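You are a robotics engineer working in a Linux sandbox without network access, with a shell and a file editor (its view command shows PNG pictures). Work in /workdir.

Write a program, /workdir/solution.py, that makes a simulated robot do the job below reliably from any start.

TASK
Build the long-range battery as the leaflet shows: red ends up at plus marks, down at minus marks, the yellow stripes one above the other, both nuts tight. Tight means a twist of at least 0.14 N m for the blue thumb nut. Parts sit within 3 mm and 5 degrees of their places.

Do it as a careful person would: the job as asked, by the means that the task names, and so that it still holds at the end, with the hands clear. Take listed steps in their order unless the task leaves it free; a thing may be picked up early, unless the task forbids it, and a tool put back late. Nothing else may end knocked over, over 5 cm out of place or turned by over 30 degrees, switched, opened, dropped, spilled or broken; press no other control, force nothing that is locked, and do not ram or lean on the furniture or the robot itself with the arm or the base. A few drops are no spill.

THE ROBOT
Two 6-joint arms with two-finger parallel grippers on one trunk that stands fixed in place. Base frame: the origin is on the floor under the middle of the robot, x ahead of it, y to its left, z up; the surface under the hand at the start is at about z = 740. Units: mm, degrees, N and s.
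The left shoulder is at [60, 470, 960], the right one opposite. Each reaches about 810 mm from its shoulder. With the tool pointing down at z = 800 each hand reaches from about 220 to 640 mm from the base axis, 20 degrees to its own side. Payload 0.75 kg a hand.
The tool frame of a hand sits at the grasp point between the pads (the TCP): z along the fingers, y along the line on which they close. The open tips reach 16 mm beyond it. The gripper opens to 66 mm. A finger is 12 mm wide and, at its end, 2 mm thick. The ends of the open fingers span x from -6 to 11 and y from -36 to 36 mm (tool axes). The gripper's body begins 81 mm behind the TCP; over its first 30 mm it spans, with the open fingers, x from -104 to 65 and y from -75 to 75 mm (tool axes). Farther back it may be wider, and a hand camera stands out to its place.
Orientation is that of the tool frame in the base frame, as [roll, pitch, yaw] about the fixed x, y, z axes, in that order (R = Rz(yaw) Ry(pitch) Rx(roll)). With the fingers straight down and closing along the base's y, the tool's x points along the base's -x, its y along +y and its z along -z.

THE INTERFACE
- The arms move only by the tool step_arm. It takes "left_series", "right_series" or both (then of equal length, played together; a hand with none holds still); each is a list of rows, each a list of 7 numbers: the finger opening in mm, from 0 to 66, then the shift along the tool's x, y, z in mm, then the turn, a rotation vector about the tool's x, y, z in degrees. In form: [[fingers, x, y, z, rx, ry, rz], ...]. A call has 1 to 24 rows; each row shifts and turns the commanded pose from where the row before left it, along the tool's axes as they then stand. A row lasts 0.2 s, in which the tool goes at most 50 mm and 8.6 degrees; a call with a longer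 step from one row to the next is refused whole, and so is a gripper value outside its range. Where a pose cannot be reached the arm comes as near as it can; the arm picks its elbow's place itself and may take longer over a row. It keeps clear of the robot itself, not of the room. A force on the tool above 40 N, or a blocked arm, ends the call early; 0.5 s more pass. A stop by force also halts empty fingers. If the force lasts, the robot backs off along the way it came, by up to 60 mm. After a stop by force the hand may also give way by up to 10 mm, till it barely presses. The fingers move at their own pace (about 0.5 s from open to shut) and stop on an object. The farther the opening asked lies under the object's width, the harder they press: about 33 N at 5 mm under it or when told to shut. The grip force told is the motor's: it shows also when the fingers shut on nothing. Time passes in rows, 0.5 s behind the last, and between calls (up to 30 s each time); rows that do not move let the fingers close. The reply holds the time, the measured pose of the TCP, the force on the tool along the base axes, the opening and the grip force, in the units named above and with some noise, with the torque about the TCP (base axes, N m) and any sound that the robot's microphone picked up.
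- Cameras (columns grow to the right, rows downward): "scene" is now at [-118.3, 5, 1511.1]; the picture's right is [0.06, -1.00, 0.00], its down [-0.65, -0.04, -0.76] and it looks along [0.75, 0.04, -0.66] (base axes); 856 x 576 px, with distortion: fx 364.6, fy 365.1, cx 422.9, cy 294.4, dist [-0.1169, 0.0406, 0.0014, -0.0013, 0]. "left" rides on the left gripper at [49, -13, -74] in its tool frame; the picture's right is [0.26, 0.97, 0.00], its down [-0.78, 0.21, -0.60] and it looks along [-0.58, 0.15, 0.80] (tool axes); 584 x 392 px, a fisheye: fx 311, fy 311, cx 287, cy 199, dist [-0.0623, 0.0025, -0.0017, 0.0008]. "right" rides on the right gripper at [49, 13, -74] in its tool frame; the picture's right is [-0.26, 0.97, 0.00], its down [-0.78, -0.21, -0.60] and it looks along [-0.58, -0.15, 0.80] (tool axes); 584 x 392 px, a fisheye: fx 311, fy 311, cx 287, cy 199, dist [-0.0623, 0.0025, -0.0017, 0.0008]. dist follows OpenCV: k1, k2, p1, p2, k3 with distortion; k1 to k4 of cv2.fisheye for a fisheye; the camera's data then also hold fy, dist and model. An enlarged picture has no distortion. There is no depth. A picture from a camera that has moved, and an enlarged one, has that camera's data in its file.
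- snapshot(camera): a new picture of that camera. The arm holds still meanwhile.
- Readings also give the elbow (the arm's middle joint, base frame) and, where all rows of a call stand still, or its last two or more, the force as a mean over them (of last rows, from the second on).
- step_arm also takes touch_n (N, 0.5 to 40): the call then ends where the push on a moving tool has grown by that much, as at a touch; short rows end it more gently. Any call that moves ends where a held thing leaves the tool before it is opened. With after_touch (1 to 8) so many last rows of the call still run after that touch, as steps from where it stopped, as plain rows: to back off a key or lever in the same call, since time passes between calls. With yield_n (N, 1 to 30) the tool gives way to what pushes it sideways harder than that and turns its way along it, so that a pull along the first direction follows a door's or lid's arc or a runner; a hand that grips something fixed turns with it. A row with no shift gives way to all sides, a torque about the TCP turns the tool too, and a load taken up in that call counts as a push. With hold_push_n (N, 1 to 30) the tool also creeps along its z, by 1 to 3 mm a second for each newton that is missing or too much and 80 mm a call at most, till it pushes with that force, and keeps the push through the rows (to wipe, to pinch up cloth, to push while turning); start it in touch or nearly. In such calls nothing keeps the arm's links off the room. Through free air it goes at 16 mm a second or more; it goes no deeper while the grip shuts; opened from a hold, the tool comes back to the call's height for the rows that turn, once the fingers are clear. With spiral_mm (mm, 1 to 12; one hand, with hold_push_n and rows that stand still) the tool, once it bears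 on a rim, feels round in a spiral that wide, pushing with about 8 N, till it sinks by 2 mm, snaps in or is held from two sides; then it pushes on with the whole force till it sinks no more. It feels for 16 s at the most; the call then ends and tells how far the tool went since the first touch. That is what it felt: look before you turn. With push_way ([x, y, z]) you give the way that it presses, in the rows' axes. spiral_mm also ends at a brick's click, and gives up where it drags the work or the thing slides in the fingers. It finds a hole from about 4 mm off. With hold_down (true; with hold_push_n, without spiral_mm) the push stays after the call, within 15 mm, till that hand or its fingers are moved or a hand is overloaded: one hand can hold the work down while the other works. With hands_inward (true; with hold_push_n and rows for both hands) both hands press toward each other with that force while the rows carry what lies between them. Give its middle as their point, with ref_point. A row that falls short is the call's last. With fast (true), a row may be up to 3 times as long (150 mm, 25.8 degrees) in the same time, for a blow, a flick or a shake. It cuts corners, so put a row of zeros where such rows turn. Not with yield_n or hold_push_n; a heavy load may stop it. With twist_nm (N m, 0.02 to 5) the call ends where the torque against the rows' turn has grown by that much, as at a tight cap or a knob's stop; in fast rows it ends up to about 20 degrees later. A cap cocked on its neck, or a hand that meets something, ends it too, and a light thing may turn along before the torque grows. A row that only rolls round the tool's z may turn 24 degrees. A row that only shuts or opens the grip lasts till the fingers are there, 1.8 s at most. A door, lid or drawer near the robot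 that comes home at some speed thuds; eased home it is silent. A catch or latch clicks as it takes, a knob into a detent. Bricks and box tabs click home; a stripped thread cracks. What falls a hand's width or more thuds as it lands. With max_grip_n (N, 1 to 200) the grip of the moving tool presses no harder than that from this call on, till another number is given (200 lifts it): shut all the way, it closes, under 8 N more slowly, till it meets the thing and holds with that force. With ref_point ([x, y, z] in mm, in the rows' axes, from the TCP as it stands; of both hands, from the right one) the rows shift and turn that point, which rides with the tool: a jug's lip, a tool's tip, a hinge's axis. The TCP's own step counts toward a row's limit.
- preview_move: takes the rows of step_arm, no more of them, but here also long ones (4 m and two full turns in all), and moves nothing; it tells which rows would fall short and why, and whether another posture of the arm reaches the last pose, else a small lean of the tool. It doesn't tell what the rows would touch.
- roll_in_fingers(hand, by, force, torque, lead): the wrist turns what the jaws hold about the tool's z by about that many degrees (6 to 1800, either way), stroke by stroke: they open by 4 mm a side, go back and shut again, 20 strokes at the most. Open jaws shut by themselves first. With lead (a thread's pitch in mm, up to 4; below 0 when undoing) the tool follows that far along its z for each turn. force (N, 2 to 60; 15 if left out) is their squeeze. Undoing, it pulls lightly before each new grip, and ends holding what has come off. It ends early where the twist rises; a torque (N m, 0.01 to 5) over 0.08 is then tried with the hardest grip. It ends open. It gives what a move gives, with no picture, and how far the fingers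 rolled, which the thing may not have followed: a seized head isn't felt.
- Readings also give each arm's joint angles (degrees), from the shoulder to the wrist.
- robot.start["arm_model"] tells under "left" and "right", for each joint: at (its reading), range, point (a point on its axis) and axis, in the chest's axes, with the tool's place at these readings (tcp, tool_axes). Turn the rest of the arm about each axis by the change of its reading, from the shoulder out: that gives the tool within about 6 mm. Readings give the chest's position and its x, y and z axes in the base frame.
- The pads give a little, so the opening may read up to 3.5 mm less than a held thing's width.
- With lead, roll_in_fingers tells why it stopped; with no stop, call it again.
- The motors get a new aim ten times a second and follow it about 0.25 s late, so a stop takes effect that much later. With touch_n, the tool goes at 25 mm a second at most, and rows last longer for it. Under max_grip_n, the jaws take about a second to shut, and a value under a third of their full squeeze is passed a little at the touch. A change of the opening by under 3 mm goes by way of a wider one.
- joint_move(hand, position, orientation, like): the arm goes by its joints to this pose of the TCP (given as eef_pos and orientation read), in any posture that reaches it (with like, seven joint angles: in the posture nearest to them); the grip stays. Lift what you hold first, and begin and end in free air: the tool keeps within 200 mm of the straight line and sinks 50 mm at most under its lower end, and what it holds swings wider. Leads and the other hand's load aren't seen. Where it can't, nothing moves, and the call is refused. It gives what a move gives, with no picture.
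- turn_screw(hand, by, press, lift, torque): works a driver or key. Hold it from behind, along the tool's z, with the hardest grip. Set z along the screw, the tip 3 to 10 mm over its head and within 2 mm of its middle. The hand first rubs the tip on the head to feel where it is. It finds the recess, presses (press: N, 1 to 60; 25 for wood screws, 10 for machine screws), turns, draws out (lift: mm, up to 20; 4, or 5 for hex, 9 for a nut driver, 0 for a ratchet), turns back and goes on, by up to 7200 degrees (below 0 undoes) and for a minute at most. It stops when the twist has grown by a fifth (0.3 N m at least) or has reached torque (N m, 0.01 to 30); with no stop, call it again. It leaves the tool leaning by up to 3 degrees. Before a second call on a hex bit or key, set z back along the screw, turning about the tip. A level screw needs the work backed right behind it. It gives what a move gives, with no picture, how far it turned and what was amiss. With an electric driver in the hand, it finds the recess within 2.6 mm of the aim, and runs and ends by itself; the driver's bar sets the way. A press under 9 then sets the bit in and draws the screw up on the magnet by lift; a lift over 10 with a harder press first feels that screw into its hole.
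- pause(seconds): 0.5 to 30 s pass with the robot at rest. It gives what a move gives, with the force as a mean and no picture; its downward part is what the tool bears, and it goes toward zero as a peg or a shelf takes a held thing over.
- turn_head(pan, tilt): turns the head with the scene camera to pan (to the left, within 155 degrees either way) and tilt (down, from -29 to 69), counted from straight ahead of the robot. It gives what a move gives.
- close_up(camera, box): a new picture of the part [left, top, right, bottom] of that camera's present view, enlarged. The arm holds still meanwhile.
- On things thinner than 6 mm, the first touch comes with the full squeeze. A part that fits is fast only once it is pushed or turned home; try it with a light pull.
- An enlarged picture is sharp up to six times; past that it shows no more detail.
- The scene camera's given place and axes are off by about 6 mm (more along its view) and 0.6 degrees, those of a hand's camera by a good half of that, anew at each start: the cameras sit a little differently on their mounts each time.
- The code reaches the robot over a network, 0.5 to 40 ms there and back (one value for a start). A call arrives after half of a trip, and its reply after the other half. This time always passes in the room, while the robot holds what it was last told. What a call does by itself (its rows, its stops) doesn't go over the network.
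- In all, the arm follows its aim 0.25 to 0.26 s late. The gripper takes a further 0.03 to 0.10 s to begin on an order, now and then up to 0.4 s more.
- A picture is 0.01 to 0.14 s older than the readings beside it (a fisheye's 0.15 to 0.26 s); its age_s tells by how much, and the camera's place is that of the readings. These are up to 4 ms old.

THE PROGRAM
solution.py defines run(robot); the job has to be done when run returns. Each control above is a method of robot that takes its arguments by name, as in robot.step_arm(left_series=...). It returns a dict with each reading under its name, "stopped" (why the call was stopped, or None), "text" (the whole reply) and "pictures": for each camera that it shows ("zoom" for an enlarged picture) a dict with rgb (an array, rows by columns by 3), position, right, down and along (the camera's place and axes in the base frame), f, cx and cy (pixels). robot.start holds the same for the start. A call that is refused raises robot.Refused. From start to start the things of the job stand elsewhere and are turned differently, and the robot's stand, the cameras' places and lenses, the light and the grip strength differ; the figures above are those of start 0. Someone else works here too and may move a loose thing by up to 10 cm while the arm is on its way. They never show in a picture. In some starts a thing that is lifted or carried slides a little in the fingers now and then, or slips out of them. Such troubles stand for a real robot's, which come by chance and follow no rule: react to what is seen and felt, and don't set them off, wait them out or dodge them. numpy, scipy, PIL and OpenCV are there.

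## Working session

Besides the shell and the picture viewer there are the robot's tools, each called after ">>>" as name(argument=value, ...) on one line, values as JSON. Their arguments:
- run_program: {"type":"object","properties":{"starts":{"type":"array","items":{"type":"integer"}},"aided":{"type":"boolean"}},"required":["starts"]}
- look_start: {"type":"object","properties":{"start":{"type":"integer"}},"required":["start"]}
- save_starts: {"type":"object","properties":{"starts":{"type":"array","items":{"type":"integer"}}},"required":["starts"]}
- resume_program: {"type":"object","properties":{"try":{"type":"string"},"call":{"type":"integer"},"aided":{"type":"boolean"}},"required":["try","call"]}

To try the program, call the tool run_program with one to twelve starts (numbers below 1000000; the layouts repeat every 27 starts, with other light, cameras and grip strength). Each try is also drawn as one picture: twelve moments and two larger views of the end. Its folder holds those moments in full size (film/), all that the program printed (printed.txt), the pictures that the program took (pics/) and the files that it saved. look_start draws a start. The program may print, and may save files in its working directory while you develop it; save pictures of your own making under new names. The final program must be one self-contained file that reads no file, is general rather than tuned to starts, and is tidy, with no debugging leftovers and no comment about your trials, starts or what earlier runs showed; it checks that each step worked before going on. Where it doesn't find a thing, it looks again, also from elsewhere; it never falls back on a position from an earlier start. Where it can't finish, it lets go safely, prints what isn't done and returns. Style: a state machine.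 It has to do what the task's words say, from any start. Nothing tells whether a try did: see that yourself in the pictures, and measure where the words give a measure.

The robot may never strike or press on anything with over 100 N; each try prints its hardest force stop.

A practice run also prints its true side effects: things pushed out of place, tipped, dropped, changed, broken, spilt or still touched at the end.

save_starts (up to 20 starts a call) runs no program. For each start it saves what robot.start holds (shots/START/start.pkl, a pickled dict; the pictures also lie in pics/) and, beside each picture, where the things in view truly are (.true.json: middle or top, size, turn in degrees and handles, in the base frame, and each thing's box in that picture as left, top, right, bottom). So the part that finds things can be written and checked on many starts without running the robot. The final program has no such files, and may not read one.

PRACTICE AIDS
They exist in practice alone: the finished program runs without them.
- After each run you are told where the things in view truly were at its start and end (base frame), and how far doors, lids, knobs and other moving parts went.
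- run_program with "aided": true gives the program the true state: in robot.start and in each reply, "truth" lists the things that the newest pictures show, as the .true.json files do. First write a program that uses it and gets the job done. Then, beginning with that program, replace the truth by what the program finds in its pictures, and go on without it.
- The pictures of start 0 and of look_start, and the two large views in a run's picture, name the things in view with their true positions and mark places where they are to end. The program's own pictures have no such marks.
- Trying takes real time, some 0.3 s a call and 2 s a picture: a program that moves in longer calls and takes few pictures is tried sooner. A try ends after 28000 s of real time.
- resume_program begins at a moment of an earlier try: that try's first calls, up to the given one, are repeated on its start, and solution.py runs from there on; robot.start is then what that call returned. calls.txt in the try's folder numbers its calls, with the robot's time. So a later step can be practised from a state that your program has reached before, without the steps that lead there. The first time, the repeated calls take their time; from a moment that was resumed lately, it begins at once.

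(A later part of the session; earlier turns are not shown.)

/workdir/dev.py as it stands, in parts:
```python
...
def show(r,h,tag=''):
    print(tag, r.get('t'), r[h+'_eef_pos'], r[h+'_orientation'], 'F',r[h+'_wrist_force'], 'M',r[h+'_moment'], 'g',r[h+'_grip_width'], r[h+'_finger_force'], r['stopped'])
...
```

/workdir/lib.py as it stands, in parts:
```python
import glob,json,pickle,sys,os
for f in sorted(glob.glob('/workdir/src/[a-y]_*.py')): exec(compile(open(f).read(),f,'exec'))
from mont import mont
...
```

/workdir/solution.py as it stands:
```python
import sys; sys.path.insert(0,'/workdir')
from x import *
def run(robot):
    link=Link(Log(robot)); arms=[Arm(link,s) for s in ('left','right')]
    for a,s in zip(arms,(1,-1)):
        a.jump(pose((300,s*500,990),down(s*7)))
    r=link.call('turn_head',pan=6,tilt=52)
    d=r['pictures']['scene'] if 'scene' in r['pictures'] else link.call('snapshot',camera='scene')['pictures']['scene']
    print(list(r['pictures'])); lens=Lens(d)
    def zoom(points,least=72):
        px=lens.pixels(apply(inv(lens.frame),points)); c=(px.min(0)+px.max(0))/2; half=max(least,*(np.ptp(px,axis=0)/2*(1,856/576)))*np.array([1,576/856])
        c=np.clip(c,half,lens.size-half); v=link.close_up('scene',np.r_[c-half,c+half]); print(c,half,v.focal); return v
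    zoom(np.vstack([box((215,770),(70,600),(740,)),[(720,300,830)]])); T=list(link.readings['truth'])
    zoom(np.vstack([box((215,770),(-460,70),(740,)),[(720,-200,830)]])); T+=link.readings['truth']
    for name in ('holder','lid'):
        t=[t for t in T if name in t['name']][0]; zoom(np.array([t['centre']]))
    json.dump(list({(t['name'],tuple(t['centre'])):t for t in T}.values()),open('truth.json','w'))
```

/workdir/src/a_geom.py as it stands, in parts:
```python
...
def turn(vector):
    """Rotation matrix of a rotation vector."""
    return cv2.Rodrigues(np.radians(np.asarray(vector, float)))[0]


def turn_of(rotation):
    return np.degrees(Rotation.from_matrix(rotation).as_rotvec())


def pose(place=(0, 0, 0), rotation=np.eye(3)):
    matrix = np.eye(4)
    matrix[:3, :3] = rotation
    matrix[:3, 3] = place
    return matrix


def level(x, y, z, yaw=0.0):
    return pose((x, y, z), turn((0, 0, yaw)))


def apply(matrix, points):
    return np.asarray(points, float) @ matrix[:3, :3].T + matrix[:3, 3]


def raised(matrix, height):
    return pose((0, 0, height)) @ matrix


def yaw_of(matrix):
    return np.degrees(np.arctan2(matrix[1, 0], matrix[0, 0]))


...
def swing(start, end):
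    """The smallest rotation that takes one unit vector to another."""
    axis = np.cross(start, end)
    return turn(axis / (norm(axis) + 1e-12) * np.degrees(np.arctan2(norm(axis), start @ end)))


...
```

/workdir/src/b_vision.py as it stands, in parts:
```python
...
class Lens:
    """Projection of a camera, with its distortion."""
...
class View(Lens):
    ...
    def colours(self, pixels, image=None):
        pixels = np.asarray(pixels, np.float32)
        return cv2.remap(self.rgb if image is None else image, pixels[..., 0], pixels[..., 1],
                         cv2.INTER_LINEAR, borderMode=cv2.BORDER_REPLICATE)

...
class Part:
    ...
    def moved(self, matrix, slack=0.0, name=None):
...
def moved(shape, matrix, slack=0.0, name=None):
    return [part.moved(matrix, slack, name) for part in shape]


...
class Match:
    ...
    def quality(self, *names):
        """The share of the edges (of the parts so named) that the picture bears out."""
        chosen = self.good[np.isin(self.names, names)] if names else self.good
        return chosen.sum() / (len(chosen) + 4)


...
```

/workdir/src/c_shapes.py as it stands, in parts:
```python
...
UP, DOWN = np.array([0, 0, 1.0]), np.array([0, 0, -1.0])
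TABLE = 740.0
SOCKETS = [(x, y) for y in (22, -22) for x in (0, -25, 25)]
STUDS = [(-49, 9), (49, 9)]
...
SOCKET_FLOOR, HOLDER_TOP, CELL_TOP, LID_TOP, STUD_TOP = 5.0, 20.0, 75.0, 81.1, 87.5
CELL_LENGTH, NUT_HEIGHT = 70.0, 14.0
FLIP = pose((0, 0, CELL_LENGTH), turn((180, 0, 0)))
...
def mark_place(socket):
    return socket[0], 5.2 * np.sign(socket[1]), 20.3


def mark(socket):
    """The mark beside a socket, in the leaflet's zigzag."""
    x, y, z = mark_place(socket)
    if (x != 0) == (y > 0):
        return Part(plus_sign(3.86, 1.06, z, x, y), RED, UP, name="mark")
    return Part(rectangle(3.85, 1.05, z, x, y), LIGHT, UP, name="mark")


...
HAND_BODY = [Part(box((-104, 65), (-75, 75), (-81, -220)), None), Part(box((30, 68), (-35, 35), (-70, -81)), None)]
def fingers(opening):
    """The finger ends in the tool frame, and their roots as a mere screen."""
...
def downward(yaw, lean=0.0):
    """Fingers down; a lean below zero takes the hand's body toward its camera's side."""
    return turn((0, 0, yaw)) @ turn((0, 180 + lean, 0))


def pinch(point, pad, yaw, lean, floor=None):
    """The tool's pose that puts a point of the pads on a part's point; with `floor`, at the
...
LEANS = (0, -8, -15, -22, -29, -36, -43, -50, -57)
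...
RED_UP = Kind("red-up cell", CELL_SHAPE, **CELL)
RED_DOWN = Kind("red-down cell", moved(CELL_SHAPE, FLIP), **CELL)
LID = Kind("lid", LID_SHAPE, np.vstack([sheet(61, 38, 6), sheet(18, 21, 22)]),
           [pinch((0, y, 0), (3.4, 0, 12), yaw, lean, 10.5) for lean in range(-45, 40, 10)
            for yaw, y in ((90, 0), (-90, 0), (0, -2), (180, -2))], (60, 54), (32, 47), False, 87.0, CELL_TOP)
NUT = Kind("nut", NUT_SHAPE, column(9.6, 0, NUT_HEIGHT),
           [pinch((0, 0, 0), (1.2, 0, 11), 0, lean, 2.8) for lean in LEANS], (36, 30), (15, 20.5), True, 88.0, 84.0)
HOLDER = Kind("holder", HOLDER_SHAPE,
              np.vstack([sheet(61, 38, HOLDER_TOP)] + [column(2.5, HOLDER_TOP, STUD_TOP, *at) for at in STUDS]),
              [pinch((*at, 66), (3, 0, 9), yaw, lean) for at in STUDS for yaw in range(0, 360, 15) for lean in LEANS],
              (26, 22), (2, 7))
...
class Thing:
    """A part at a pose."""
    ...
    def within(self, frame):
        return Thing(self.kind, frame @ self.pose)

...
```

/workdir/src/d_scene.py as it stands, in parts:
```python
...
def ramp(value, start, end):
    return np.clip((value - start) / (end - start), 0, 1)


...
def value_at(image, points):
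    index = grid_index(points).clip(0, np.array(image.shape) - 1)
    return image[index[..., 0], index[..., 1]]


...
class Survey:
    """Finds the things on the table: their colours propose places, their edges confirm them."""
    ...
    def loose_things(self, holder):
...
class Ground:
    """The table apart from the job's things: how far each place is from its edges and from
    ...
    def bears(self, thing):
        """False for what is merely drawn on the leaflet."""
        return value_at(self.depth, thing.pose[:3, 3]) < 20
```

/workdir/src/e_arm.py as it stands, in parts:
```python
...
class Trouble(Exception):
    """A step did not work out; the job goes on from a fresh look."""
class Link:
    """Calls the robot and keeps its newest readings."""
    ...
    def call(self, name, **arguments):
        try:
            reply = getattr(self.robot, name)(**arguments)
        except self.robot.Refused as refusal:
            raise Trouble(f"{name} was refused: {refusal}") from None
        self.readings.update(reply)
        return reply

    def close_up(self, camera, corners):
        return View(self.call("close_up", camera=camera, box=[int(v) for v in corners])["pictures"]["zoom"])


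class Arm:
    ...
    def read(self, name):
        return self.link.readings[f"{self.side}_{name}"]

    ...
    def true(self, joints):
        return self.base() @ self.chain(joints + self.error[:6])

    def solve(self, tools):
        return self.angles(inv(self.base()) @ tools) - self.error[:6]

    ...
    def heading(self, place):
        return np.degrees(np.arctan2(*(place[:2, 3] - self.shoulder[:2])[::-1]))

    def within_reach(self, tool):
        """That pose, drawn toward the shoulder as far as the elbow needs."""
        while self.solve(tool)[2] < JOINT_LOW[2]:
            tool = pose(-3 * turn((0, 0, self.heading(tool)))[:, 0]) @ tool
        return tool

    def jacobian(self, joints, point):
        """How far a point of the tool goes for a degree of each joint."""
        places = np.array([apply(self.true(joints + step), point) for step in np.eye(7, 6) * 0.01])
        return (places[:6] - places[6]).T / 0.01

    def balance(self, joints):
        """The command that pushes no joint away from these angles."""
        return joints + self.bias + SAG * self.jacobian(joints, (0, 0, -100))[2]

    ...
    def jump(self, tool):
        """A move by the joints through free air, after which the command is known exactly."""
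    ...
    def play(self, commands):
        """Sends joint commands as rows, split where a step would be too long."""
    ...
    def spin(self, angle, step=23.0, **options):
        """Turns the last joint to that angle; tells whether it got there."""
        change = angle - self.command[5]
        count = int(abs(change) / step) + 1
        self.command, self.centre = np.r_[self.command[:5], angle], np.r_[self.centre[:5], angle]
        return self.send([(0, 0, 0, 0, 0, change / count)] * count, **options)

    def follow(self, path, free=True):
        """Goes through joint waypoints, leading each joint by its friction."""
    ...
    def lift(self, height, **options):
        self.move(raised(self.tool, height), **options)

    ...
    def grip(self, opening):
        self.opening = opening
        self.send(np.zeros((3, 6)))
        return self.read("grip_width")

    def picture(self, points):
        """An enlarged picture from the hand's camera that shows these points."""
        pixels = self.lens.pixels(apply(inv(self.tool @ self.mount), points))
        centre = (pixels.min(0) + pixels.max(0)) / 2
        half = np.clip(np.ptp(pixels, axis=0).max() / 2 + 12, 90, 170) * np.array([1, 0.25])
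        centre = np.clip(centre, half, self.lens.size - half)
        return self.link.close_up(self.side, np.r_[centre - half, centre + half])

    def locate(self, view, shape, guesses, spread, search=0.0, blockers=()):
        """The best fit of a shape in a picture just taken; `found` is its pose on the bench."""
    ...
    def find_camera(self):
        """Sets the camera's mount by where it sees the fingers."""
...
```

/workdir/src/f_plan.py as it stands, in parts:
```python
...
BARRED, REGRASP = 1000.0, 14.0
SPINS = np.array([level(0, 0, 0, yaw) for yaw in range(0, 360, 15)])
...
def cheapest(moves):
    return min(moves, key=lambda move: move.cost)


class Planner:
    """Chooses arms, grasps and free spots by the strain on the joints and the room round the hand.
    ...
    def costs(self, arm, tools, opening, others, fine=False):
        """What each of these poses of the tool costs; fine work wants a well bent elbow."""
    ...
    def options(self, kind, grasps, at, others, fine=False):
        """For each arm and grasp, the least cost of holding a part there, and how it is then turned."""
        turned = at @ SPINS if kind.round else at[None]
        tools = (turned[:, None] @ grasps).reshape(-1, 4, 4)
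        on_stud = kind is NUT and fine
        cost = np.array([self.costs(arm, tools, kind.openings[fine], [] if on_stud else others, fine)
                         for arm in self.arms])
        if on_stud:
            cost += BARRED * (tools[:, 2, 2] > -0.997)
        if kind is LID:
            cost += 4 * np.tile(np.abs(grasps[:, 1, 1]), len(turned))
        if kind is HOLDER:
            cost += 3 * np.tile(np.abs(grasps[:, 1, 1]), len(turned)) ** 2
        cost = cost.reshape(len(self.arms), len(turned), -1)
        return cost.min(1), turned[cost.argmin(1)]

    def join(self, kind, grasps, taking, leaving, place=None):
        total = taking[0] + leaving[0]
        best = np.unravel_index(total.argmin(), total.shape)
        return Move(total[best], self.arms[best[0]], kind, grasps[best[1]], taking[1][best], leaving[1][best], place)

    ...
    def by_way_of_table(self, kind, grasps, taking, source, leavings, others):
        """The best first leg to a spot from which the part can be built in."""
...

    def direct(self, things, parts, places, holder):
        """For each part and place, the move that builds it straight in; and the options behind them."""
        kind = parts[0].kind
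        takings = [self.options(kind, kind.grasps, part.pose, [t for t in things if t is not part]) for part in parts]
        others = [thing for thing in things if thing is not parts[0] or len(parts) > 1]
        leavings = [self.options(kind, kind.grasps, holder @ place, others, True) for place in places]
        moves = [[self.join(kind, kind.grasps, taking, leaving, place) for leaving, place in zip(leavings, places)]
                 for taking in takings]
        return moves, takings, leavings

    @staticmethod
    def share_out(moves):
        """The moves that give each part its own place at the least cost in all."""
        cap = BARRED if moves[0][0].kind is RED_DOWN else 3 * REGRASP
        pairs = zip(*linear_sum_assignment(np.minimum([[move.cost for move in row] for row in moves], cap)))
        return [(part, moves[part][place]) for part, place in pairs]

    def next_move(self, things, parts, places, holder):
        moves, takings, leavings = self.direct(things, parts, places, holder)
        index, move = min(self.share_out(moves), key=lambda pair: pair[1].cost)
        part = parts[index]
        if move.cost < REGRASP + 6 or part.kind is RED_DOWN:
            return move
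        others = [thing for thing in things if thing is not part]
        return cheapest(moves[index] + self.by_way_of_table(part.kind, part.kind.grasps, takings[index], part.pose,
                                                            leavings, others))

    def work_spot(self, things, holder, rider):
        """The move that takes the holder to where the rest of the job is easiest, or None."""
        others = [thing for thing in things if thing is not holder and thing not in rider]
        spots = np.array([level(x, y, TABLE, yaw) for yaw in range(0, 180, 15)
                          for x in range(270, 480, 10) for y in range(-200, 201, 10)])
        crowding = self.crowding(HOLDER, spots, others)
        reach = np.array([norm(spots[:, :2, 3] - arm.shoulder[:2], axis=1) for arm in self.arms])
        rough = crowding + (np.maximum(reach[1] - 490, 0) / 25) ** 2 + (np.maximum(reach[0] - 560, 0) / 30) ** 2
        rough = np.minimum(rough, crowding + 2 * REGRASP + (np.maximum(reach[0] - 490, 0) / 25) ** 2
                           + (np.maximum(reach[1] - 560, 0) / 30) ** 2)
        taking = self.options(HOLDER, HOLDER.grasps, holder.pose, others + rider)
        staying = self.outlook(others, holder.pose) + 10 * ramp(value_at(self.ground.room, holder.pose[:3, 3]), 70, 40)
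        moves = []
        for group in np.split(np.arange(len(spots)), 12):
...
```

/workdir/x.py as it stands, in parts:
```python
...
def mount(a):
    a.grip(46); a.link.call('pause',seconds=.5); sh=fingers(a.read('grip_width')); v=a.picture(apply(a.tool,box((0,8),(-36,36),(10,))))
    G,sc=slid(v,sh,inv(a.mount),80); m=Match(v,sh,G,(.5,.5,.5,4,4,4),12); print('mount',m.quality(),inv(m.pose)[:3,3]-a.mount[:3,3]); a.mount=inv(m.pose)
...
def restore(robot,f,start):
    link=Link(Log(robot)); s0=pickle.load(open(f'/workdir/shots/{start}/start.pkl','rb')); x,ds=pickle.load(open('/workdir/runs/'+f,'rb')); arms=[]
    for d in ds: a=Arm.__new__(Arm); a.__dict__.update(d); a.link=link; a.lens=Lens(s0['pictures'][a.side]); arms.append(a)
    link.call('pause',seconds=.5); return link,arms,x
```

View /tmp/m.png

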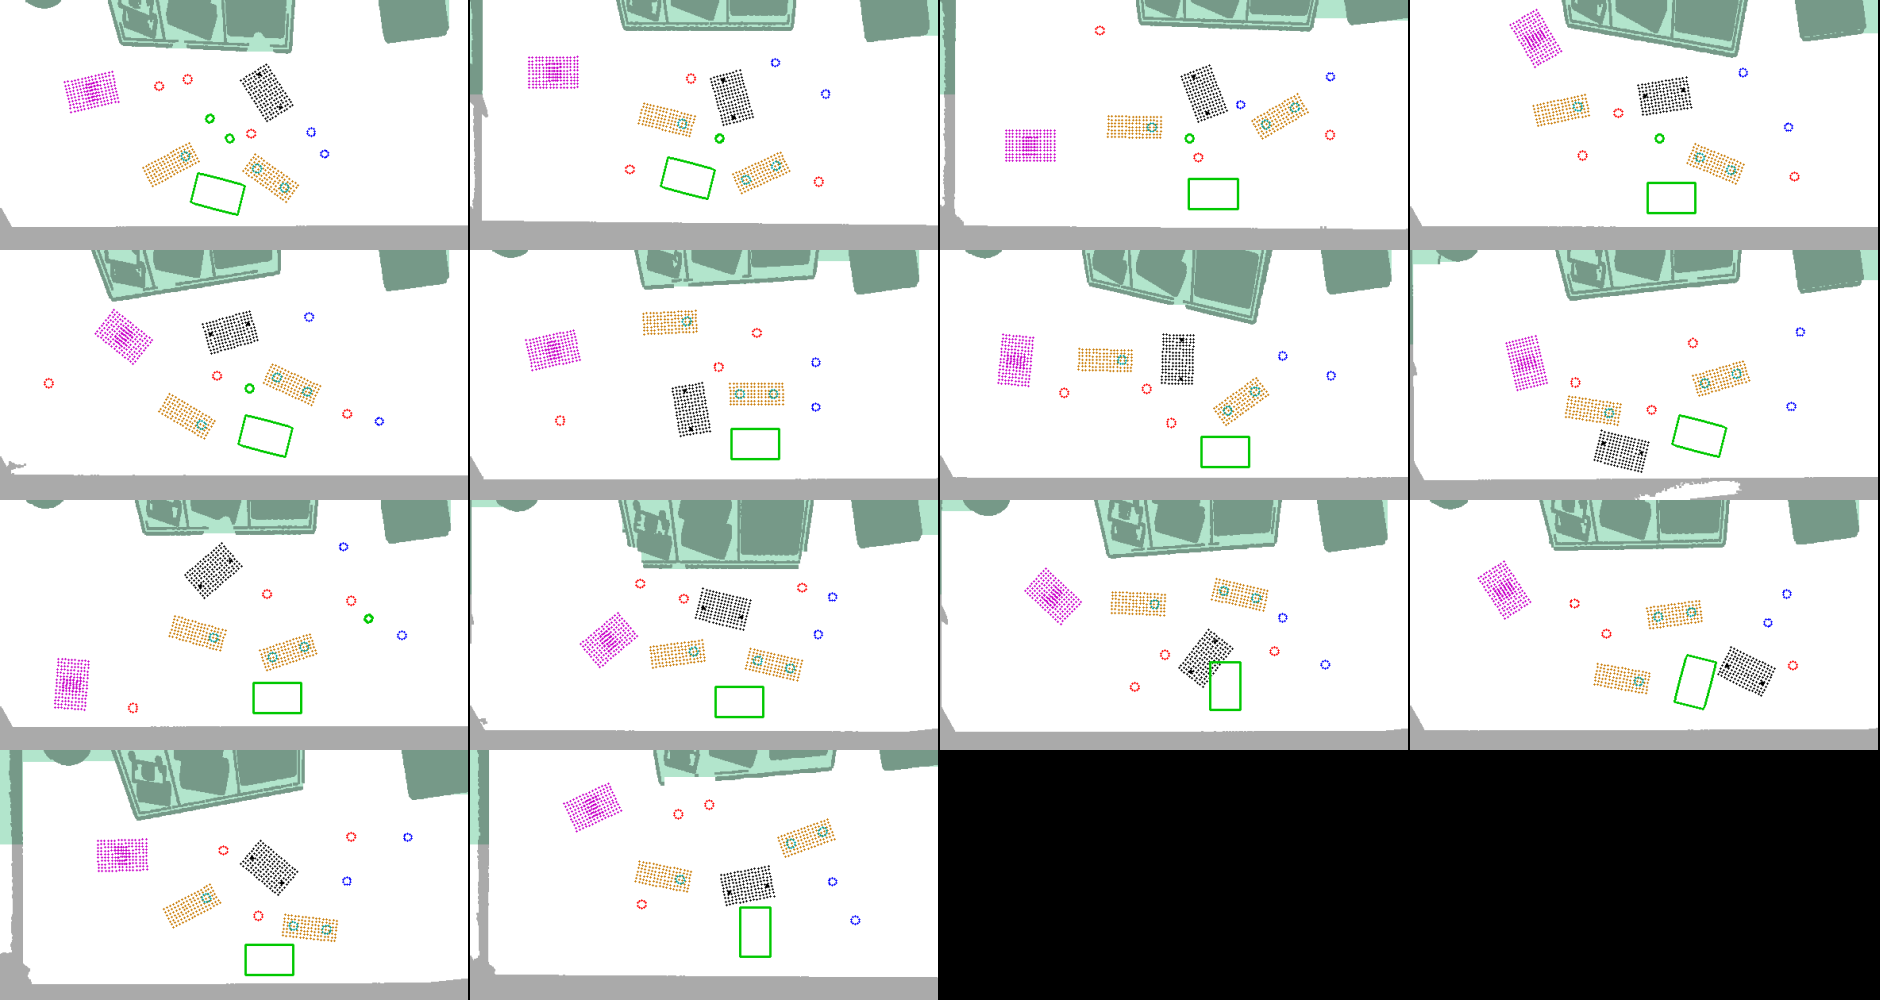

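```bash
cd /workdir && python3 - <<'E'
p='src/f_plan.py'; s=open(p).read()
s=s.replace('''            cost += BARRED * (tools[:, 2, 2] > -0.997)
        if kind is LID:
            cost += 4 * np.tile(np.abs(grasps[:, 1, 1]), len(turned))
        if kind is HOLDER:
            cost += 3 * np.tile(np.abs(grasps[:, 1, 1]), len(turned)) ** 2
''','''            cost += BARRED * (tools[:, 2, 2] > -0.997) + [(arm.solve(tools)[:, 5] + 140) / 60 for arm in self.arms]
        if not kind.round:
            cost += 3 * grasps[:, 1, 1] ** 2
        if kind is LID and fine:    # the lid must not hide the holder from the camera
            cost += REGRASP * (grasps[:, 1, 1] ** 2 + ramp(grasps[:, 2, 0], -0.25, 0.1))
''')
a=s.index('    def direct(')
s=s[:a]+'''    def direct(self, things, parts, places, holder):
        """For each part and place, the move that builds it straight in; and the options behind them."""
        kind = parts[0].kind
        takings = [self.options(kind, kind.grasps, part.pose, [t for t in things if t is not part]) for part in parts]
        others = [thing for thing in things if thing is not parts[0] or len(parts) > 1]
        leavings = [self.options(kind, kind.grasps, holder @ place, others, True) for place in places]
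        moves = [[self.join(kind, kind.grasps, taking, leaving, place) for leaving, place in zip(leavings, places)]
                 for taking in takings]
        return moves, takings, leavings

    @staticmethod
    def share_out(moves):
        """The moves that give each part its own place at the least cost in all."""
        cap = BARRED if moves[0][0].kind is RED_DOWN else 3 * REGRASP
        pairs = zip(*linear_sum_assignment(np.minimum([[move.cost for move in row] for row in moves], cap)))
        return [(part, moves[part][place]) for part, place in pairs]

    def next_move(self, things, parts, places, holder):
        moves, takings, leavings = self.direct(things, parts, places, holder)
        index, move = min(self.share_out(moves), key=lambda pair: pair[1].cost)
        part = parts[index]
        if move.cost < REGRASP + 6 or part.kind is RED_DOWN:
            return move
        others = [thing for thing in things if thing is not part]
        return cheapest(moves[index] + self.by_way_of_table(part.kind, part.kind.grasps, takings[index], part.pose,
                                                            leavings, others))

    def onward(self, things, load, held, places, holder):
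        """The move for a part that the one arm holds already."""
        kind, grasps, taking = load.kind, inv(held)[None], (np.zeros((1, 1)), load.pose[None, None])
        moves = [self.join(kind, grasps, taking, self.options(kind, grasps, holder @ place, things, True), place)
                 for place in places]
        if kind is not RED_DOWN:
            for spot, cost in self.spots(kind, things):
                moves.append(self.join(kind, grasps, taking, self.options(kind, grasps, spot, things)))
                moves[-1].cost += REGRASP + cost + gap(spot, holder) / 40
        return cheapest(moves)

    def work_spot(self, loose, holder, built, steps):
        """The move that takes the holder to where the rest of the job is easiest, or None."""
        spots = np.array([level(x, y, TABLE, yaw) for yaw in range(0, 180, 15)
                          for x in range(270, 480, 10) for y in range(-200, 201, 10)])
        crowding = self.crowding(HOLDER, spots, loose)
        left, right = (norm(spots[:, :2, 3] - arm.shoulder[:2], axis=1) for arm in self.arms)
        rough = crowding + np.min([toll + ((near - 490).clip(0) / 25) ** 2 + ((far - 560).clip(0) / 30) ** 2
                                   for near, far, toll in ((right, left, 0), (left, right, 2 * REGRASP))], axis=0)
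        taking = self.options(HOLDER, HOLDER.grasps, holder, loose + [thing.within(holder) for thing in built])
        moves = []
        for group in np.split(np.arange(len(spots)), 12):
            for _ in range(2):
                index = group[rough[group].argmin()]
                group = group[norm(spots[group, :2, 3] - spots[index, :2, 3], axis=1) > 45]
                for spot in (spots[index], spots[index] @ SPINS[12]) if rough[index] < BARRED else ():
                    move = self.join(HOLDER, HOLDER.grasps, taking, self.options(HOLDER, HOLDER.grasps, spot, loose))
                    if move.cost < BARRED:
                        move.cost += REGRASP * (1 + 2 * len(built)) + crowding[index]
                        move.cost += self.outlook(loose, spot, built, steps)
                        moves.append(move)
        staying = self.outlook(loose, holder, built, steps) + 30 * ramp(value_at(self.ground.room, holder[:3, 3]), 60, 30)
        return cheapest(moves) if moves and cheapest(moves).cost < staying else None

    def outlook(self, loose, spot, built, steps):
        """What the remaining steps would cost with the holder on that spot."""
        things, total = loose + [Thing(HOLDER, spot)] + [thing.within(spot) for thing in built], 0.0
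        for kind, places in steps:
            parts = [thing for thing in loose if thing.kind is kind]
            if parts:
                moves, _, leavings = self.direct(things, parts, places, spot)
                detour = np.inf if kind is RED_DOWN else 1.5 * REGRASP + max(each[0].min() for each in leavings)
                total += sum(min(move.cost, detour) for _, move in self.share_out(moves))
            things = [thing for thing in things if thing not in parts] + [Thing(kind, spot @ at) for at in places]
        return total

    def viewpoint(self, arm, things, point, distance, yaw, lean):
        """A pose of the hand, about so turned from its heading, whose camera looks at a point."""
        ways = np.array(list(itertools.product(range(-60, 61, 15), LEANS)))
        tools = np.array([pinch(point, (-10, 0, distance), arm.heading(pose(point)) + a, b) for a, b in ways])
        cost = self.costs(arm, np.array([raised(tool, -15) for tool in tools]), arm.opening, things)
        return tools[(0.3 * cost + np.abs(ways - (yaw, lean)) @ (1 / 15, 1 / 8)).argmin()]
'''
open(p,'w').write(s)
E
cat > src/g_job.py <<'E'


# ---------------------------------------------------------------- the job

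HALVES = [box((200, 780), (10, 630), (TABLE,)), box((200, 780), (-480, 130), (TABLE,))]
NUT_GRIP, NUT_GRIP_HEIGHT = (0.6, 0, 16.5), 86.0
STROKE_END = 160.0
FIRST_NUT_TURN, LONGEST_TURN = 2050.0, 3400.0       # one nut alone, run further, would tip the lid
SNUG_TWIST, TIGHT_TWIST = 0.12, 0.2
PATIENCE = 20


def building_order(plus):
    """The leaflet's steps: each sort of part with its places in the holder."""
    return [(RED_UP, [level(*socket, SOCKET_FLOOR) for socket in SOCKETS if socket in plus]),
            (RED_DOWN, [level(*socket, SOCKET_FLOOR) for socket in SOCKETS if socket not in plus]),
            (LID, [level(0, 0, CELL_TOP)]), (NUT, [level(*stud, LID_TOP) for stud in STUDS])]


class Job:
    """The state machine: each state is a method that returns the next one."""

    def __init__(self, robot):
        self.link = Link(robot)
        self.arms = [Arm(self.link, side) for side in ("left", "right")]
        self.arm = self.arms[0]             # the one at work
        self.order = building_order([socket for socket in SOCKETS if mark(socket).tone == RED])
        self.lens = self.ground = None
        self.holder = self.approved = None  # its pose; the pose at which it was judged well placed
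        self.frame = None                   # its pose as the working hand sees it
        self.loose, self.built = [], []     # things on the table; things in the holder's frame
        self.move = self.held = None        # the present carry; the load's pose in the tool frame
        self.screwing, self.turned = [], {}     # states still to come, with their nuts; degrees so far
        self.trim = np.zeros(6)
        self.troubles = self.setbacks = 0   # in all; since the last success

    def run(self):
        state = self.prepare
        while state:
            try:
                state = state()
            except Trouble as trouble:
                print(f"{state.__name__}: {trouble}")
                self.troubles, self.setbacks = self.troubles + 1, self.setbacks + 1
                if state == self.give_up:
                    return
                state = self.recover if self.troubles < PATIENCE else self.give_up

    # ------------------------------------------------------------ what is known

    def steps(self):
        """The steps that remain, with the places that are still empty."""
        steps = [(kind, [place for place in places if not any(thing.pose is place for thing in self.built)])
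                 for kind, places in self.order]
        return [(kind, places) for kind, places in steps if places]

    def things(self):
        return self.loose + [Thing(HOLDER, self.holder)] + [thing.within(self.holder) for thing in self.built]

    def assembly(self):
        """The shape of the holder with what is built into it."""
        shape = list(HOLDER.shape)
        for index, thing in enumerate(self.built):
            rise = 0.0
            if thing.kind is NUT:
                rise = max(FIRST_NUT_TURN - self.turned[thing], 0) * THREAD_PITCH / 360
            shape += moved(thing.shape(0.8 if thing.kind is NUT else 0.4, f"part {index}"), level(0, 0, rise - 0.3))
        return shape

    def planner(self, *arms):
        return Planner(arms or self.arms, self.ground, 3.0 * self.setbacks)

    # ------------------------------------------------------------ going and looking

    def go_over(self, tool, least):
        """Takes the hand, high enough for all on the way, to at least so far above that pose."""
        arm, start = self.arm, self.arm.tool
        body = np.vstack([part.points for part in fingers(arm.opening) + HAND_BODY])
        width = 90.0
        if self.held is not None:
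            load = apply(self.held, self.move.kind.cloud)
            body, width = np.vstack([body, load]), max(width, norm(load[:, :2], axis=1).max() + 40)
        route = [start, tool]
        if max(start[0, 3], tool[0, 3]) > 560 and gap(start, tool) > 150:
            near, far = sorted(route, key=lambda end: end[0, 3])
            rotation = arm.true(0.65 * arm.solve(far) + 0.35 * arm.solve(near))[:3, :3]
            route.insert(1, pose((0.65 * far[0, 3] + 0.35 * near[0, 3], far[1, 3], tool[2, 3]), rotation))
        track = np.vstack([np.linspace(a[:2, 3], b[:2, 3], 20) for a, b in zip(route, route[1:])])
        cloud = np.vstack([(0, 0, TABLE)] + [thing.cloud() for thing in self.things()])
        beside = norm(cloud[:, None, :2] - track, axis=2).min(1) < width
        hang = max(-(body @ end[2, :3]).min() for end in route)
        z = max(cloud[beside, 2].max(initial=TABLE) + 22 + hang, tool[2, 3] + least)
        route = [raised(end, max(z - end[2, 3], 0)) for end in route]
        arm.move(*route)
        arm.jump(arm.within_reach(route[-1]))

    def park(self, arm):
        side = np.sign(arm.shoulder[1])
        parking = pose((300, 500 * side, 990), downward(7 * side))
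        if gap(arm.tool, parking) > 40:
            self.arm, working = arm, self.arm
            if self.holder is None:
                arm.jump(parking)
            else:
                self.go_over(raised(parking, -70), 70)
            self.arm = working

    def scene_view(self, points):
        pixels = self.lens.pixels(apply(inv(self.lens.frame), points))
        half = (np.ptp(pixels, axis=0) / self.lens.size).max() * self.lens.size / 2
        centre = np.clip((pixels.min(0) + pixels.max(0)) / 2, half, self.lens.size - half)
        return self.link.close_up("scene", np.r_[centre - half, centre + half])

    def sight(self, kind, shape, guess, search):
        """Where the hand's camera sees a part that is about to be taken."""
        margin = box((-search, search), (-search, search), (0,))
        view = self.arm.picture((apply(guess, kind.cloud[::7])[:, None] + margin).reshape(-1, 3))
        spread = (1, 1, 0.1, 8, 8, 2) if kind.round else (1, 1, 3, 8, 8, 3)
        screens = [part for thing in self.things() if gap(thing.pose, guess) < 120 for part in thing.shape()]
        match = self.arm.locate(view, shape, [guess], spread, search, screens)
        if match.quality() < 0.42:
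            raise Trouble(f"the {kind.name} is not where it was")
        return match.found

    def sight_load(self):
        """Looks at how the part sits in the fingers."""
        arm, kind = self.arm, self.move.kind
        view = arm.picture(apply(arm.tool @ self.held, kind.cloud))
        pivot = pose((3, 0, 9))
        guesses = [arm.tool @ pivot @ pose(rotation=turn((0, angle, 0))) @ inv(pivot) @ self.held for angle in (0, -7, 7)]
        match = arm.locate(view, kind.shape, guesses, (3, 3, 0.1 if kind.round else 2, 2.5, 2.5, 2.5), 6)
        if match.quality() > 0.35:
            self.held = inv(arm.tool) @ match.found

    def sight_holder(self, search, least=0.4):
        """Corrects `frame`, from afar with a search or from near by."""
        arm, top = self.arm, LID_TOP if len(self.built) > len(SOCKETS) else HOLDER_TOP
        view = arm.picture(apply(self.frame, box((-63 - search, 63 + search), (-40 - search, 40 + search), (top,))))
        screens = [] if self.held is None else moved(self.move.kind.shape, arm.tool @ self.held)
        spread = (1, 1, 2, 6, 6, 3) if search > 10 else (0.4, 0.4, 1, 3, 3, 1.5)
        match = arm.locate(view, self.assembly(), [self.frame], spread, search, screens)
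        if match.quality() < least:
            raise Trouble("the holder is not where it was")
        if match.quality() > 0.35:
            self.frame = match.found
        return match

    # ------------------------------------------------------------ states: getting ready

    def prepare(self):
        for arm in self.arms:
            self.park(arm)
            for opening in (46, 36, 54):
                arm.grip(opening)
                self.link.call("pause", seconds=0.5)
                if arm.find_camera():
                    break
        self.link.call("turn_head", pan=6, tilt=52)
        self.lens = Lens(self.link.call("snapshot", camera="scene")["pictures"]["scene"])
        return self.survey

    def survey(self):
        for arm in self.arms:
            self.park(arm)
        survey = Survey([self.scene_view(half) for half in HALVES])
        holder = survey.holder(self.assembly(), self.holder)
        if holder is None:
            raise Trouble("the holder is not to be seen")
        self.holder, self.loose = holder, survey.loose_things(holder)
        self.ground = Ground(survey, [thing for thing in self.things() if thing.kind is not NUT])
        self.loose = [thing for thing in self.loose if self.ground.bears(thing)]
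        return self.choose

    def choose(self):
        steps = self.steps()
        if self.held is not None:
            load = Thing(self.move.kind, self.arm.tool @ self.held)
            self.move = self.planner(self.arm).onward(self.things(), load, self.held, steps[0][1], self.holder)
            return self.carry
        if self.screwing:
            return self.reach_nut
        if not steps:
            return self.inspect
        self.move = None
        if steps[0][0] is not NUT and (self.approved is None or gap(self.approved, self.holder) > 25):
            self.move = self.planner().work_spot(self.loose, self.holder, self.built, steps)
        if self.move is None:
            self.approved, (kind, places) = self.holder, steps[0]
            parts = [thing for thing in self.loose if thing.kind is kind]
            if not parts:
                raise Trouble(f"no {kind.name} is to be seen")
            self.move = self.planner().next_move(self.things(), parts, places, self.holder)
        if self.move.cost >= BARRED and self.move.kind is not HOLDER:
            raise Trouble(f"there is no way to build the {self.move.kind.name} in")
        self.arm = self.move.arm
        if self.arm.calibrated_at is None or gap(self.arm.calibrated_at, self.holder) > 110:
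            return self.calibrate
        return self.fetch

    def calibrate(self):
        """Learns the arm's errors from three looks at the holder."""
        arm, sightings, redness = self.arm, [], 0
        middle = apply(self.holder, (0, 0, LID_TOP if len(self.built) > len(SOCKETS) else HOLDER_TOP))
        for distance, yaw, lean in ((150, 0, 0), (115, 40, -30), (115, -45, -25)):
            tool = self.planner().viewpoint(arm, self.things(), middle, distance, yaw, lean)
            if sightings:
                arm.move(raised(arm.tool, 25), raised(tool, 25), tool)
            else:
                self.go_over(tool, 0)
                arm.move(tool)
            view = arm.picture(middle + box((-95, 95), (-95, 95), (0,)))
            first = not sightings
            match = arm.locate(view, self.assembly(), [self.holder @ level(0, 0, 0, a) for a in (0, -4, 4)[:1 + 2 * first]],
                               (4, 4, 4, 10, 10, 10) if first else (2.5, 2.5, 2.5, 6, 6, 6), 55 if first else 15)
            if match.quality() < 0.5:
                raise Trouble("the holder is not where it was")
            sightings.append((arm.joints, arm.mount @ match.pose))
            arm.calibrate(sightings, self.holder)
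            marks = view.pixels(apply(match.pose, [mark_place(socket) for socket in SOCKETS]))
            redness = redness + view.colours(marks[None])[0] @ TONES[RED]
        if not self.built:
            self.order = building_order([SOCKETS[index] for index in np.argsort(redness)[3:]])
        arm.calibrated_at = self.holder
        self.park(arm)
        return self.choose

    # ------------------------------------------------------------ states: carrying

    def fetch(self):
        arm, move, kind = self.arm, self.move, self.move.kind
        arm.opening = kind.openings[0]
        self.go_over(move.source @ move.grasp, 100)
        self.loose = [thing for thing in self.loose if thing.kind is not kind or gap(thing.pose, move.source) > 5]
        if kind is HOLDER:
            self.frame = move.source
            source = self.sight_holder(30).found
        else:
            source = self.sight(kind, kind.shape, move.source, 30)
        arm.move(raised(source @ move.grasp, 35), step=15)
        source = self.sight_holder(10).found if kind is HOLDER else self.sight(kind, kind.shape, source, 12)
        arm.move(source @ move.grasp, step=6)
        if norm((arm.tool - source @ move.grasp)[:3, 3]) > 5:
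            raise Trouble(f"the fingers did not get round the {kind.name}")
        if not kind.widths[0] < arm.grip(0) < kind.widths[1]:
            raise Trouble(f"the fingers did not close on the {kind.name}")
        self.held = inv(arm.tool) @ source
        arm.lift(28, step=7, free=False)
        return self.carry

    def carry(self):
        move = self.move
        tool = move.target @ inv(self.held)
        if move.kind is LID and move.place is not None:
            tool = pose(-50 * tool[:3, 0] * (1, 1, 0)) @ tool
        self.go_over(tool, 30)
        if move.kind is not HOLDER:
            self.sight_load()
        return self.set_down if move.place is None else self.insert

    def set_down(self):
        arm, tool = self.arm, self.move.target @ inv(self.held)
        arm.move(raised(tool, 15), step=15)
        arm.move(raised(tool, -3), step=4, free=False)
        if (arm.tool @ self.held)[2, 3] > TABLE + 8:
            raise Trouble(f"something lies under the {self.move.kind.name}")
        self.let_go()
        if self.move.kind is HOLDER:
            self.holder = self.move.target
        else:
            self.loose.append(Thing(self.move.kind, self.move.target))
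        return self.survey

    def let_go(self):
        self.arm.lift(0.5, free=False)
        self.held = None
        self.arm.grip(self.move.kind.openings[1])
        self.arm.lift(40, step=10)

    def insert(self):
        arm, kind, place = self.arm, self.move.kind, self.move.place
        local = inv(self.holder) @ self.move.target

        def tool(z):
            return self.frame @ raised(local, z - local[2, 3]) @ inv(self.held)

        def height():
            return (inv(self.frame) @ arm.tool @ self.held)[2, 3]

        self.frame = self.holder
        self.sight_holder(25)
        if kind.rim < CELL_TOP:
            arm.move(tool(CELL_TOP + 10), step=15)
            self.sight_holder(8)
        arm.move(tool(kind.rim + 18), step=8)
        for _ in range(4):
            arm.follow([arm.solve(tool(kind.rim)) - (0, lead, 0, 0, 0, 0) for lead in (1.0, 0.7)])
            for _ in range(3):
                self.sight_holder(0, 0.0 if kind is LID else 0.4)
                if arm.aim(self.held[:3, 3], apply(self.frame, (*place[:2, 3], kind.rim))) < 1:
                    break
            if arm.dip(self.held[:3, 3], apply(self.frame, (*place[:2, 3], kind.rim - 6))[2]) < 4:
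                break
            arm.lift(10, free=False)
            self.sight_load()
        else:
            raise Trouble(f"the {kind.name} does not go in")
        if kind is not NUT:
            arm.move(tool(kind.seat - 4), step=4, free=False)
        if abs(height() - kind.seat) > 3:
            raise Trouble(f"the {kind.name} rests {height() - kind.seat:.0f} mm off its seat")
        self.built.append(Thing(kind, place))
        self.setbacks = 0
        print(f"{kind.name} built in")
        if kind is NUT:
            return self.start_nut
        self.let_go()
        return self.survey

    # ------------------------------------------------------------ states: the nuts

    def start_nut(self):
        nuts = [thing for thing in self.built if thing.kind is NUT]
        self.held, self.trim = None, np.zeros(6)
        self.turned[nuts[-1]] = STROKE_END - self.arm.joints[5]
        self.screwing = [(self.run_down, nuts[-1])] + [(self.tighten, nut) for nut in nuts if len(nuts) > 1]
        self.arm.spin(STROKE_END, 14)
        return self.run_down

    def over_nut(self):
        """The tool's pose at the start of a stroke."""
        point = apply(self.frame, (*self.screwing[0][1].pose[:2, 3], NUT_GRIP_HEIGHT))
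        rotation = swing(UP, self.frame[:3, 2]) @ downward(self.arm.heading(pose(point)) + STROKE_END)
        return pose(point - rotation @ NUT_GRIP, rotation)

    def reach_nut(self):
        state, nut = self.screwing[0]
        arm = max(self.arms, key=lambda arm: -gap(pose(arm.shoulder), self.holder @ nut.pose))
        if arm is not self.arm:
            self.park(self.arm)
            self.arm = arm
        if arm.calibrated_at is None:
            return self.calibrate
        self.frame, self.trim, arm.opening = self.holder, np.zeros(6), 34
        if arm.solve(self.over_nut())[2] < JOINT_LOW[2]:
            raise Trouble("the nut is out of reach")
        self.go_over(self.over_nut(), 35)
        self.sight_holder(25)
        arm.move(self.over_nut(), step=7)
        return state

    def regrip(self):
        """Lets go of the nut, turns back, centres the fingers by the camera and takes it again."""
        arm = self.arm
        for attempt in range(5):
            joints = np.r_[arm.solve(self.over_nut())[:5], arm.command[5]]
            arm.play([arm.balance(joints) * (1, 1, 1, 1, 1, 0) + self.trim + (0, 0, 0, 0, 0, joints[5])])
            if attempt:
                arm.spin(40 - STROKE_END)
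            else:
                arm.grip(34)
            arm.spin(-STROKE_END)
            self.sight_holder(4)
            miss = apply(self.over_nut(), NUT_GRIP) - apply(arm.tool, NUT_GRIP)
            if norm(miss[:2]) < 1.8 + 0.2 * attempt and abs(miss[2]) < 2.5:
                break
            self.trim[:3] += 0.5 * np.linalg.solve(arm.jacobian(arm.joints, NUT_GRIP)[:, :3], miss)
        else:
            raise Trouble("the fingers do not settle round the nut")
        if not NUT.widths[0] < arm.grip(0) < NUT.widths[1]:
            raise Trouble("the fingers did not close on the nut")

    def leave_nut(self):
        self.arm.grip(34)
        self.arm.lift(35, step=10)
        self.screwing.pop(0)
        self.setbacks = 0
        self.holder = level(*self.frame[:2, 3], TABLE, yaw_of(self.frame))
        return self.reach_nut if self.screwing else self.survey

    def run_down(self):
        nut, alone = self.screwing[0][1], len(self.screwing) == 1
        while (rest := (FIRST_NUT_TURN if alone else LONGEST_TURN) - self.turned[nut]) > 40:
            self.regrip()
            free = self.arm.spin(min(rest - STROKE_END, STROKE_END), 14, twist_nm=SNUG_TWIST)
            self.turned[nut] += self.arm.joints[5] + STROKE_END
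            if not free and self.turned[nut] > FIRST_NUT_TURN - 500:
                break
        print(f"nut run down by {self.turned[nut]:.0f} degrees")
        return self.leave_nut()

    def tighten(self):
        nut = self.screwing[0][1]
        for _ in range(8):
            self.regrip()
            free = self.arm.spin(115 - STROKE_END, 5, twist_nm=TIGHT_TWIST)
            self.turned[nut] += self.arm.joints[5] + STROKE_END
            if not free:
                print(f"nut tight after {self.turned[nut]:.0f} degrees")
                return self.leave_nut()
        raise Trouble("the nut does not get tight")

    # ------------------------------------------------------------ states: the end

    def inspect(self):
        self.frame = self.holder
        middle = apply(self.holder, (0, 0, LID_TOP))
        self.go_over(self.planner().viewpoint(self.arm, self.things(), middle, 100, 0, -30), 0)
        match = self.sight_holder(25)
        print([round(match.quality(f"part {index}"), 2) for index in range(len(self.built))])
        self.park(self.arm)
        print("the battery is built")
        return None

    def recover(self):
        arm = self.arm
        if self.held is not None and not self.move.kind.widths[0] < arm.read("grip_width") < self.move.kind.widths[1]:
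            self.held = None
        if self.held is None:
            arm.grip(min(max(arm.read("grip_width") + 12, 26), 66) if arm.opening < 5 else arm.opening)
        arm.lift(np.clip(920 - arm.tool[2, 3], 1, 60), step=10, free=False)
        return self.survey if self.lens else self.prepare

    def give_up(self):
        print("not done:", [kind.name for kind, places in self.steps() for _ in places], len(self.screwing))
        return None


def run(robot):
    Job(robot).run()
E
sed -i 's/^CELL_LENGTH, NUT_HEIGHT = 70.0, 14.0/CELL_LENGTH, NUT_HEIGHT, THREAD_PITCH = 70.0, 14.0, 0.8/' src/c_shapes.py
cat > devtail.py <<'E'


# ---- development harness
import pickle, os, time, glob
np.set_printoptions(precision=1, suppress=True, linewidth=220)
RESUME = None
class _Log:
    def __init__(s, robot): s.r=robot; s.n=0; s.Refused=robot.Refused; s.start=robot.start; s.f=open('log.pkl','wb')
    def __getattr__(s, name):
        f=getattr(s.r,name)
        def g(**kw):
            r=f(**kw); s.n+=1
            pickle.dump((s.n,name,kw,{k:v for k,v in r.items() if k!='pictures'}),s.f); s.f.flush()
            if r.get('stopped') or r.get('sound'): _p('!!',name,(r.get('stopped') or '')[:90],r.get('sound') or '')
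            return r
        return g
_out=open('dev.txt','w'); _J=[None]
def _p(*a):
    j=_J[0]; _print(f"#{j.link.robot.n} t{j.link.readings.get('t',0):.0f}",*a,file=_out,flush=True)
_print=print
def print(*a): _print(*a); _p('PRINT',*a)
def _overlay(m):
    im=np.ascontiguousarray((255*(m.view.rgb[...,::-1].clip(0,255)/255.)**0.7).astype(np.uint8))
    if len(m.good):
        for p,g in zip(m.edges.pixels,m.good): cv2.circle(im,(int(p[0]+.5),int(p[1]+.5)),1,(0,255,0) if g else (0,0,255),-1)
    return im
_locate=Arm.locate
def _loc(self,view,shape,guesses,spread,search=0.0,blockers=()):
    import sys
    m=_locate(self,view,shape,guesses,spread,search,blockers); who=sys._getframe(1).f_code.co_name; d=inv(guesses[0])@m.found
    _p(' see',who,f'q{m.quality():.2f} n{len(m.good)} s{search:.0f}',m.found[:3,3],'d',(m.found-guesses[0])[:3,3],turn_of(d[:3,:3]))
    cv2.imwrite(f'o{self.link.robot.n:03d}_{who}.jpg',_overlay(m)); return m
Arm.locate=_loc
def _wrap(cls,name,show):
    f=getattr(cls,name)
    def g(self,*a,**k):
        n=_J[0].link.robot.n; r=f(self,*a,**k); show(self,r,a,k,_J[0].link.robot.n-n); return r
    g.__name__=name; setattr(cls,name,g)
_wrap(Arm,'aim',lambda s,r,a,k,n:_p(f'  aim {r:.1f} calls {n} elbow {s.joints[2]:.0f}',s.bias.round(2).tolist()))
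_wrap(Arm,'dip',lambda s,r,a,k,n:_p(f'  dip {r:.1f}'))
_wrap(Arm,'calibrate',lambda s,r,a,k,n:_p('  cal',s.error))
_wrap(Arm,'find_camera',lambda s,r,a,k,n:_p('  mount',r,s.mount[:3,3]))
_wrap(Arm,'grip',lambda s,r,a,k,n:a[0]==0 and _p('  grip',r,'at',s.tool[:3,3]))
_wrap(Arm,'spin',lambda s,r,a,k,n:k and _p('  spin',r,f'{s.joints[5]:.0f}','Mz',s.read('moment')[2],'g',s.read('grip_width'),'trim',_J[0].trim[:3].round(2).tolist(),'yaw',round(yaw_of(_J[0].frame),1)))
_wrap(Job,'let_go',lambda s,r,a,k,n:None)
def _dump(job,name):
    link=job.link; job.link=None
    for a in job.arms: a.link=None
    class P(pickle.Pickler):
        def persistent_id(s,o):
            if isinstance(o,Kind): return ('k',o.name)
            if isinstance(o,type) and o.__name__ in globals() and o.__module__==Job.__module__: return ('c',o.__name__)
            if o is job: return ('j','')
            if getattr(o,'__self__',None) is job: return ('m',o.__name__)
    try: P(open(f's{link.robot.n:04d}_{name}.pkl','wb')).dump(dict(job.__dict__))
    except Exception as e: _print('dump',e)
    job.link=link
    for a in job.arms: a.link=link
def _load(job,f):
    class U(pickle.Unpickler):
        def persistent_load(s,i):
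            return {'k':lambda:[k for k in globals().values() if isinstance(k,Kind) and k.name==i[1]][0],'c':lambda:globals()[i[1]],'j':lambda:job,'m':lambda:getattr(job,i[1])}[i[0]]()
    job.__dict__.update(U(open(f,'rb')).load())
def _state(name):
    f=getattr(Job,name)
    def g(self):
        _p('STATE',name,self.arm.side); _dump(self,name); r=f(self)
        if name=='survey': _p('  holder',self.holder[:2,3],round(yaw_of(self.holder)),[(t.kind.name[:5],*t.pose[:2,3].round().astype(int).tolist()) for t in self.loose])
        if name=='choose' and self.move is not None:
            m=self.move; _p('  move',m.kind.name,m.arm.side,f'c{m.cost:.0f}',m.source[:3,3],m.arm.solve(m.source@m.grasp).round(),'->',m.target[:3,3],m.arm.solve(m.target@m.grasp).round(),None if m.place is None else m.place[:2,3])
        return r
    g.__name__=name; setattr(Job,name,g)
for _n in 'prepare survey choose calibrate fetch carry set_down insert start_nut reach_nut run_down tighten inspect recover give_up search review'.split():
    if hasattr(Job,_n): _state(_n)
def run(robot):
    robot=_Log(robot)
    if RESUME:
        job=Job.__new__(Job); _J[0]=job; _load(job,RESUME); job.link=Link(robot)
        for a in job.arms: a.link=job.link
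        job.link.call('pause',seconds=.5); job.prepare=getattr(job,os.path.basename(RESUME)[6:-4])
    else: job=Job(robot); _J[0]=job
    job.run()
E
cat > build.py <<'E'
import glob,sys
s=''.join(open(f).read() for f in sorted(glob.glob('/workdir/src/[a-y]_*.py')))
if len(sys.argv)>1:
    t=open('/workdir/devtail.py').read()
    if len(sys.argv)>2 and sys.argv[2]!='-': t=t.replace('RESUME = None','RESUME = %r'%('/workdir/'+sys.argv[2]))
    s+=t
    if len(sys.argv)>3: s+=open(sys.argv[3]).read()
open('/workdir/solution.py','w').write(s); compile(s,'solution.py','exec'); print(len(s.splitlines()),'lines')
E
python3 build.py dev && python3 -m pyflakes solution.py 2>/dev/null | head
```

```text
1635 lines
```

>>> run_program(starts=[6])

```text
start 6: the program ran to its end; ended at 1007 s after 666 calls; force stops 0; side effects: none; picture: runs/024_start6/film.png
truly, at the start (base frame, mm): cell holder middle [520.0, 78.0, 784.0], turned 178.0 degrees; teal cell middle [359.0, 95.0, 775.0], turned 127.0 degrees; teal cell middle [439.0, -115.0, 780.0], turned -54.0 degrees; teal cell middle [445.0, 155.0, 775.0], turned -176.0 degrees; teal cell middle [389.0, -47.0, 780.0], turned -54.0 degrees; teal cell middle [435.0, 361.0, 775.0], turned 20.0 degrees; teal cell middle [517.0, 217.0, 780.0], turned -92.0 degrees; contact lid middle [517.0, 482.0, 751.0], turned -5.0 degrees; blue thumb nut middle [528.0, -185.0, 747.0], turned 155.0 degrees; blue thumb nut middle [479.0, -307.0, 747.0], turned 35.0 degrees; cell rack middle [414.0, -81.0, 750.0], turned -54.0 degrees; cell rack middle [518.0, 259.0, 750.0], turned -92.0 degrees; leaflet middle [751.0, 70.0, 873.0], turned -103.0 degrees
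truly, at the end (base frame, mm): cell holder middle [267.0, -43.0, 784.0], turned 60.0 degrees; teal cell middle [235.0, -54.0, 779.0], turned 68.0 degrees; teal cell middle [298.0, -33.0, 779.0], turned -29.0 degrees; teal cell middle [261.0, -11.0, 779.0], turned 94.0 degrees; teal cell middle [273.0, -76.0, 779.0], turned -45.0 degrees; teal cell middle [286.0, -54.0, 779.0], turned -56.0 degrees; teal cell middle [248.0, -32.0, 779.0], turned -180.0 degrees; contact lid middle [267.0, -43.0, 825.0], turned 60.0 degrees; blue thumb nut middle [234.0, -81.0, 827.0], turned -92.0 degrees; blue thumb nut middle [284.0, 4.0, 827.0], turned -111.0 degrees; flight stack plate middle [403.0, -698.0, 751.0], turned -87.0 degrees; blue motor arm middle [405.0, -781.0, 760.0], turned 4.0 degrees; cell rack middle [517.0, 259.0, 750.0], turned -92.0 degrees; red motor arm middle [400.0, -853.0, 760.0], turned 2.0 degrees
red-up cell built in
red-up cell built in
red-up cell built in
red-down cell built in
red-down cell built in
red-down cell built in
lid built in
nut built in
nut run down by 2049 degrees
nut built in
nut run down by 2287 degrees
nut tight after 2250 degrees
reach_nut: the holder is not where it was
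nut tight after 2347 degrees
[np.float64(0.0), np.float64(0.0), np.float64(0.0), np.float64(0.0), np.float64(0.2), np.float64(0.0), np.float64(0.81), np.float64(0.89), np.float64(0.94)]
the battery is built
```

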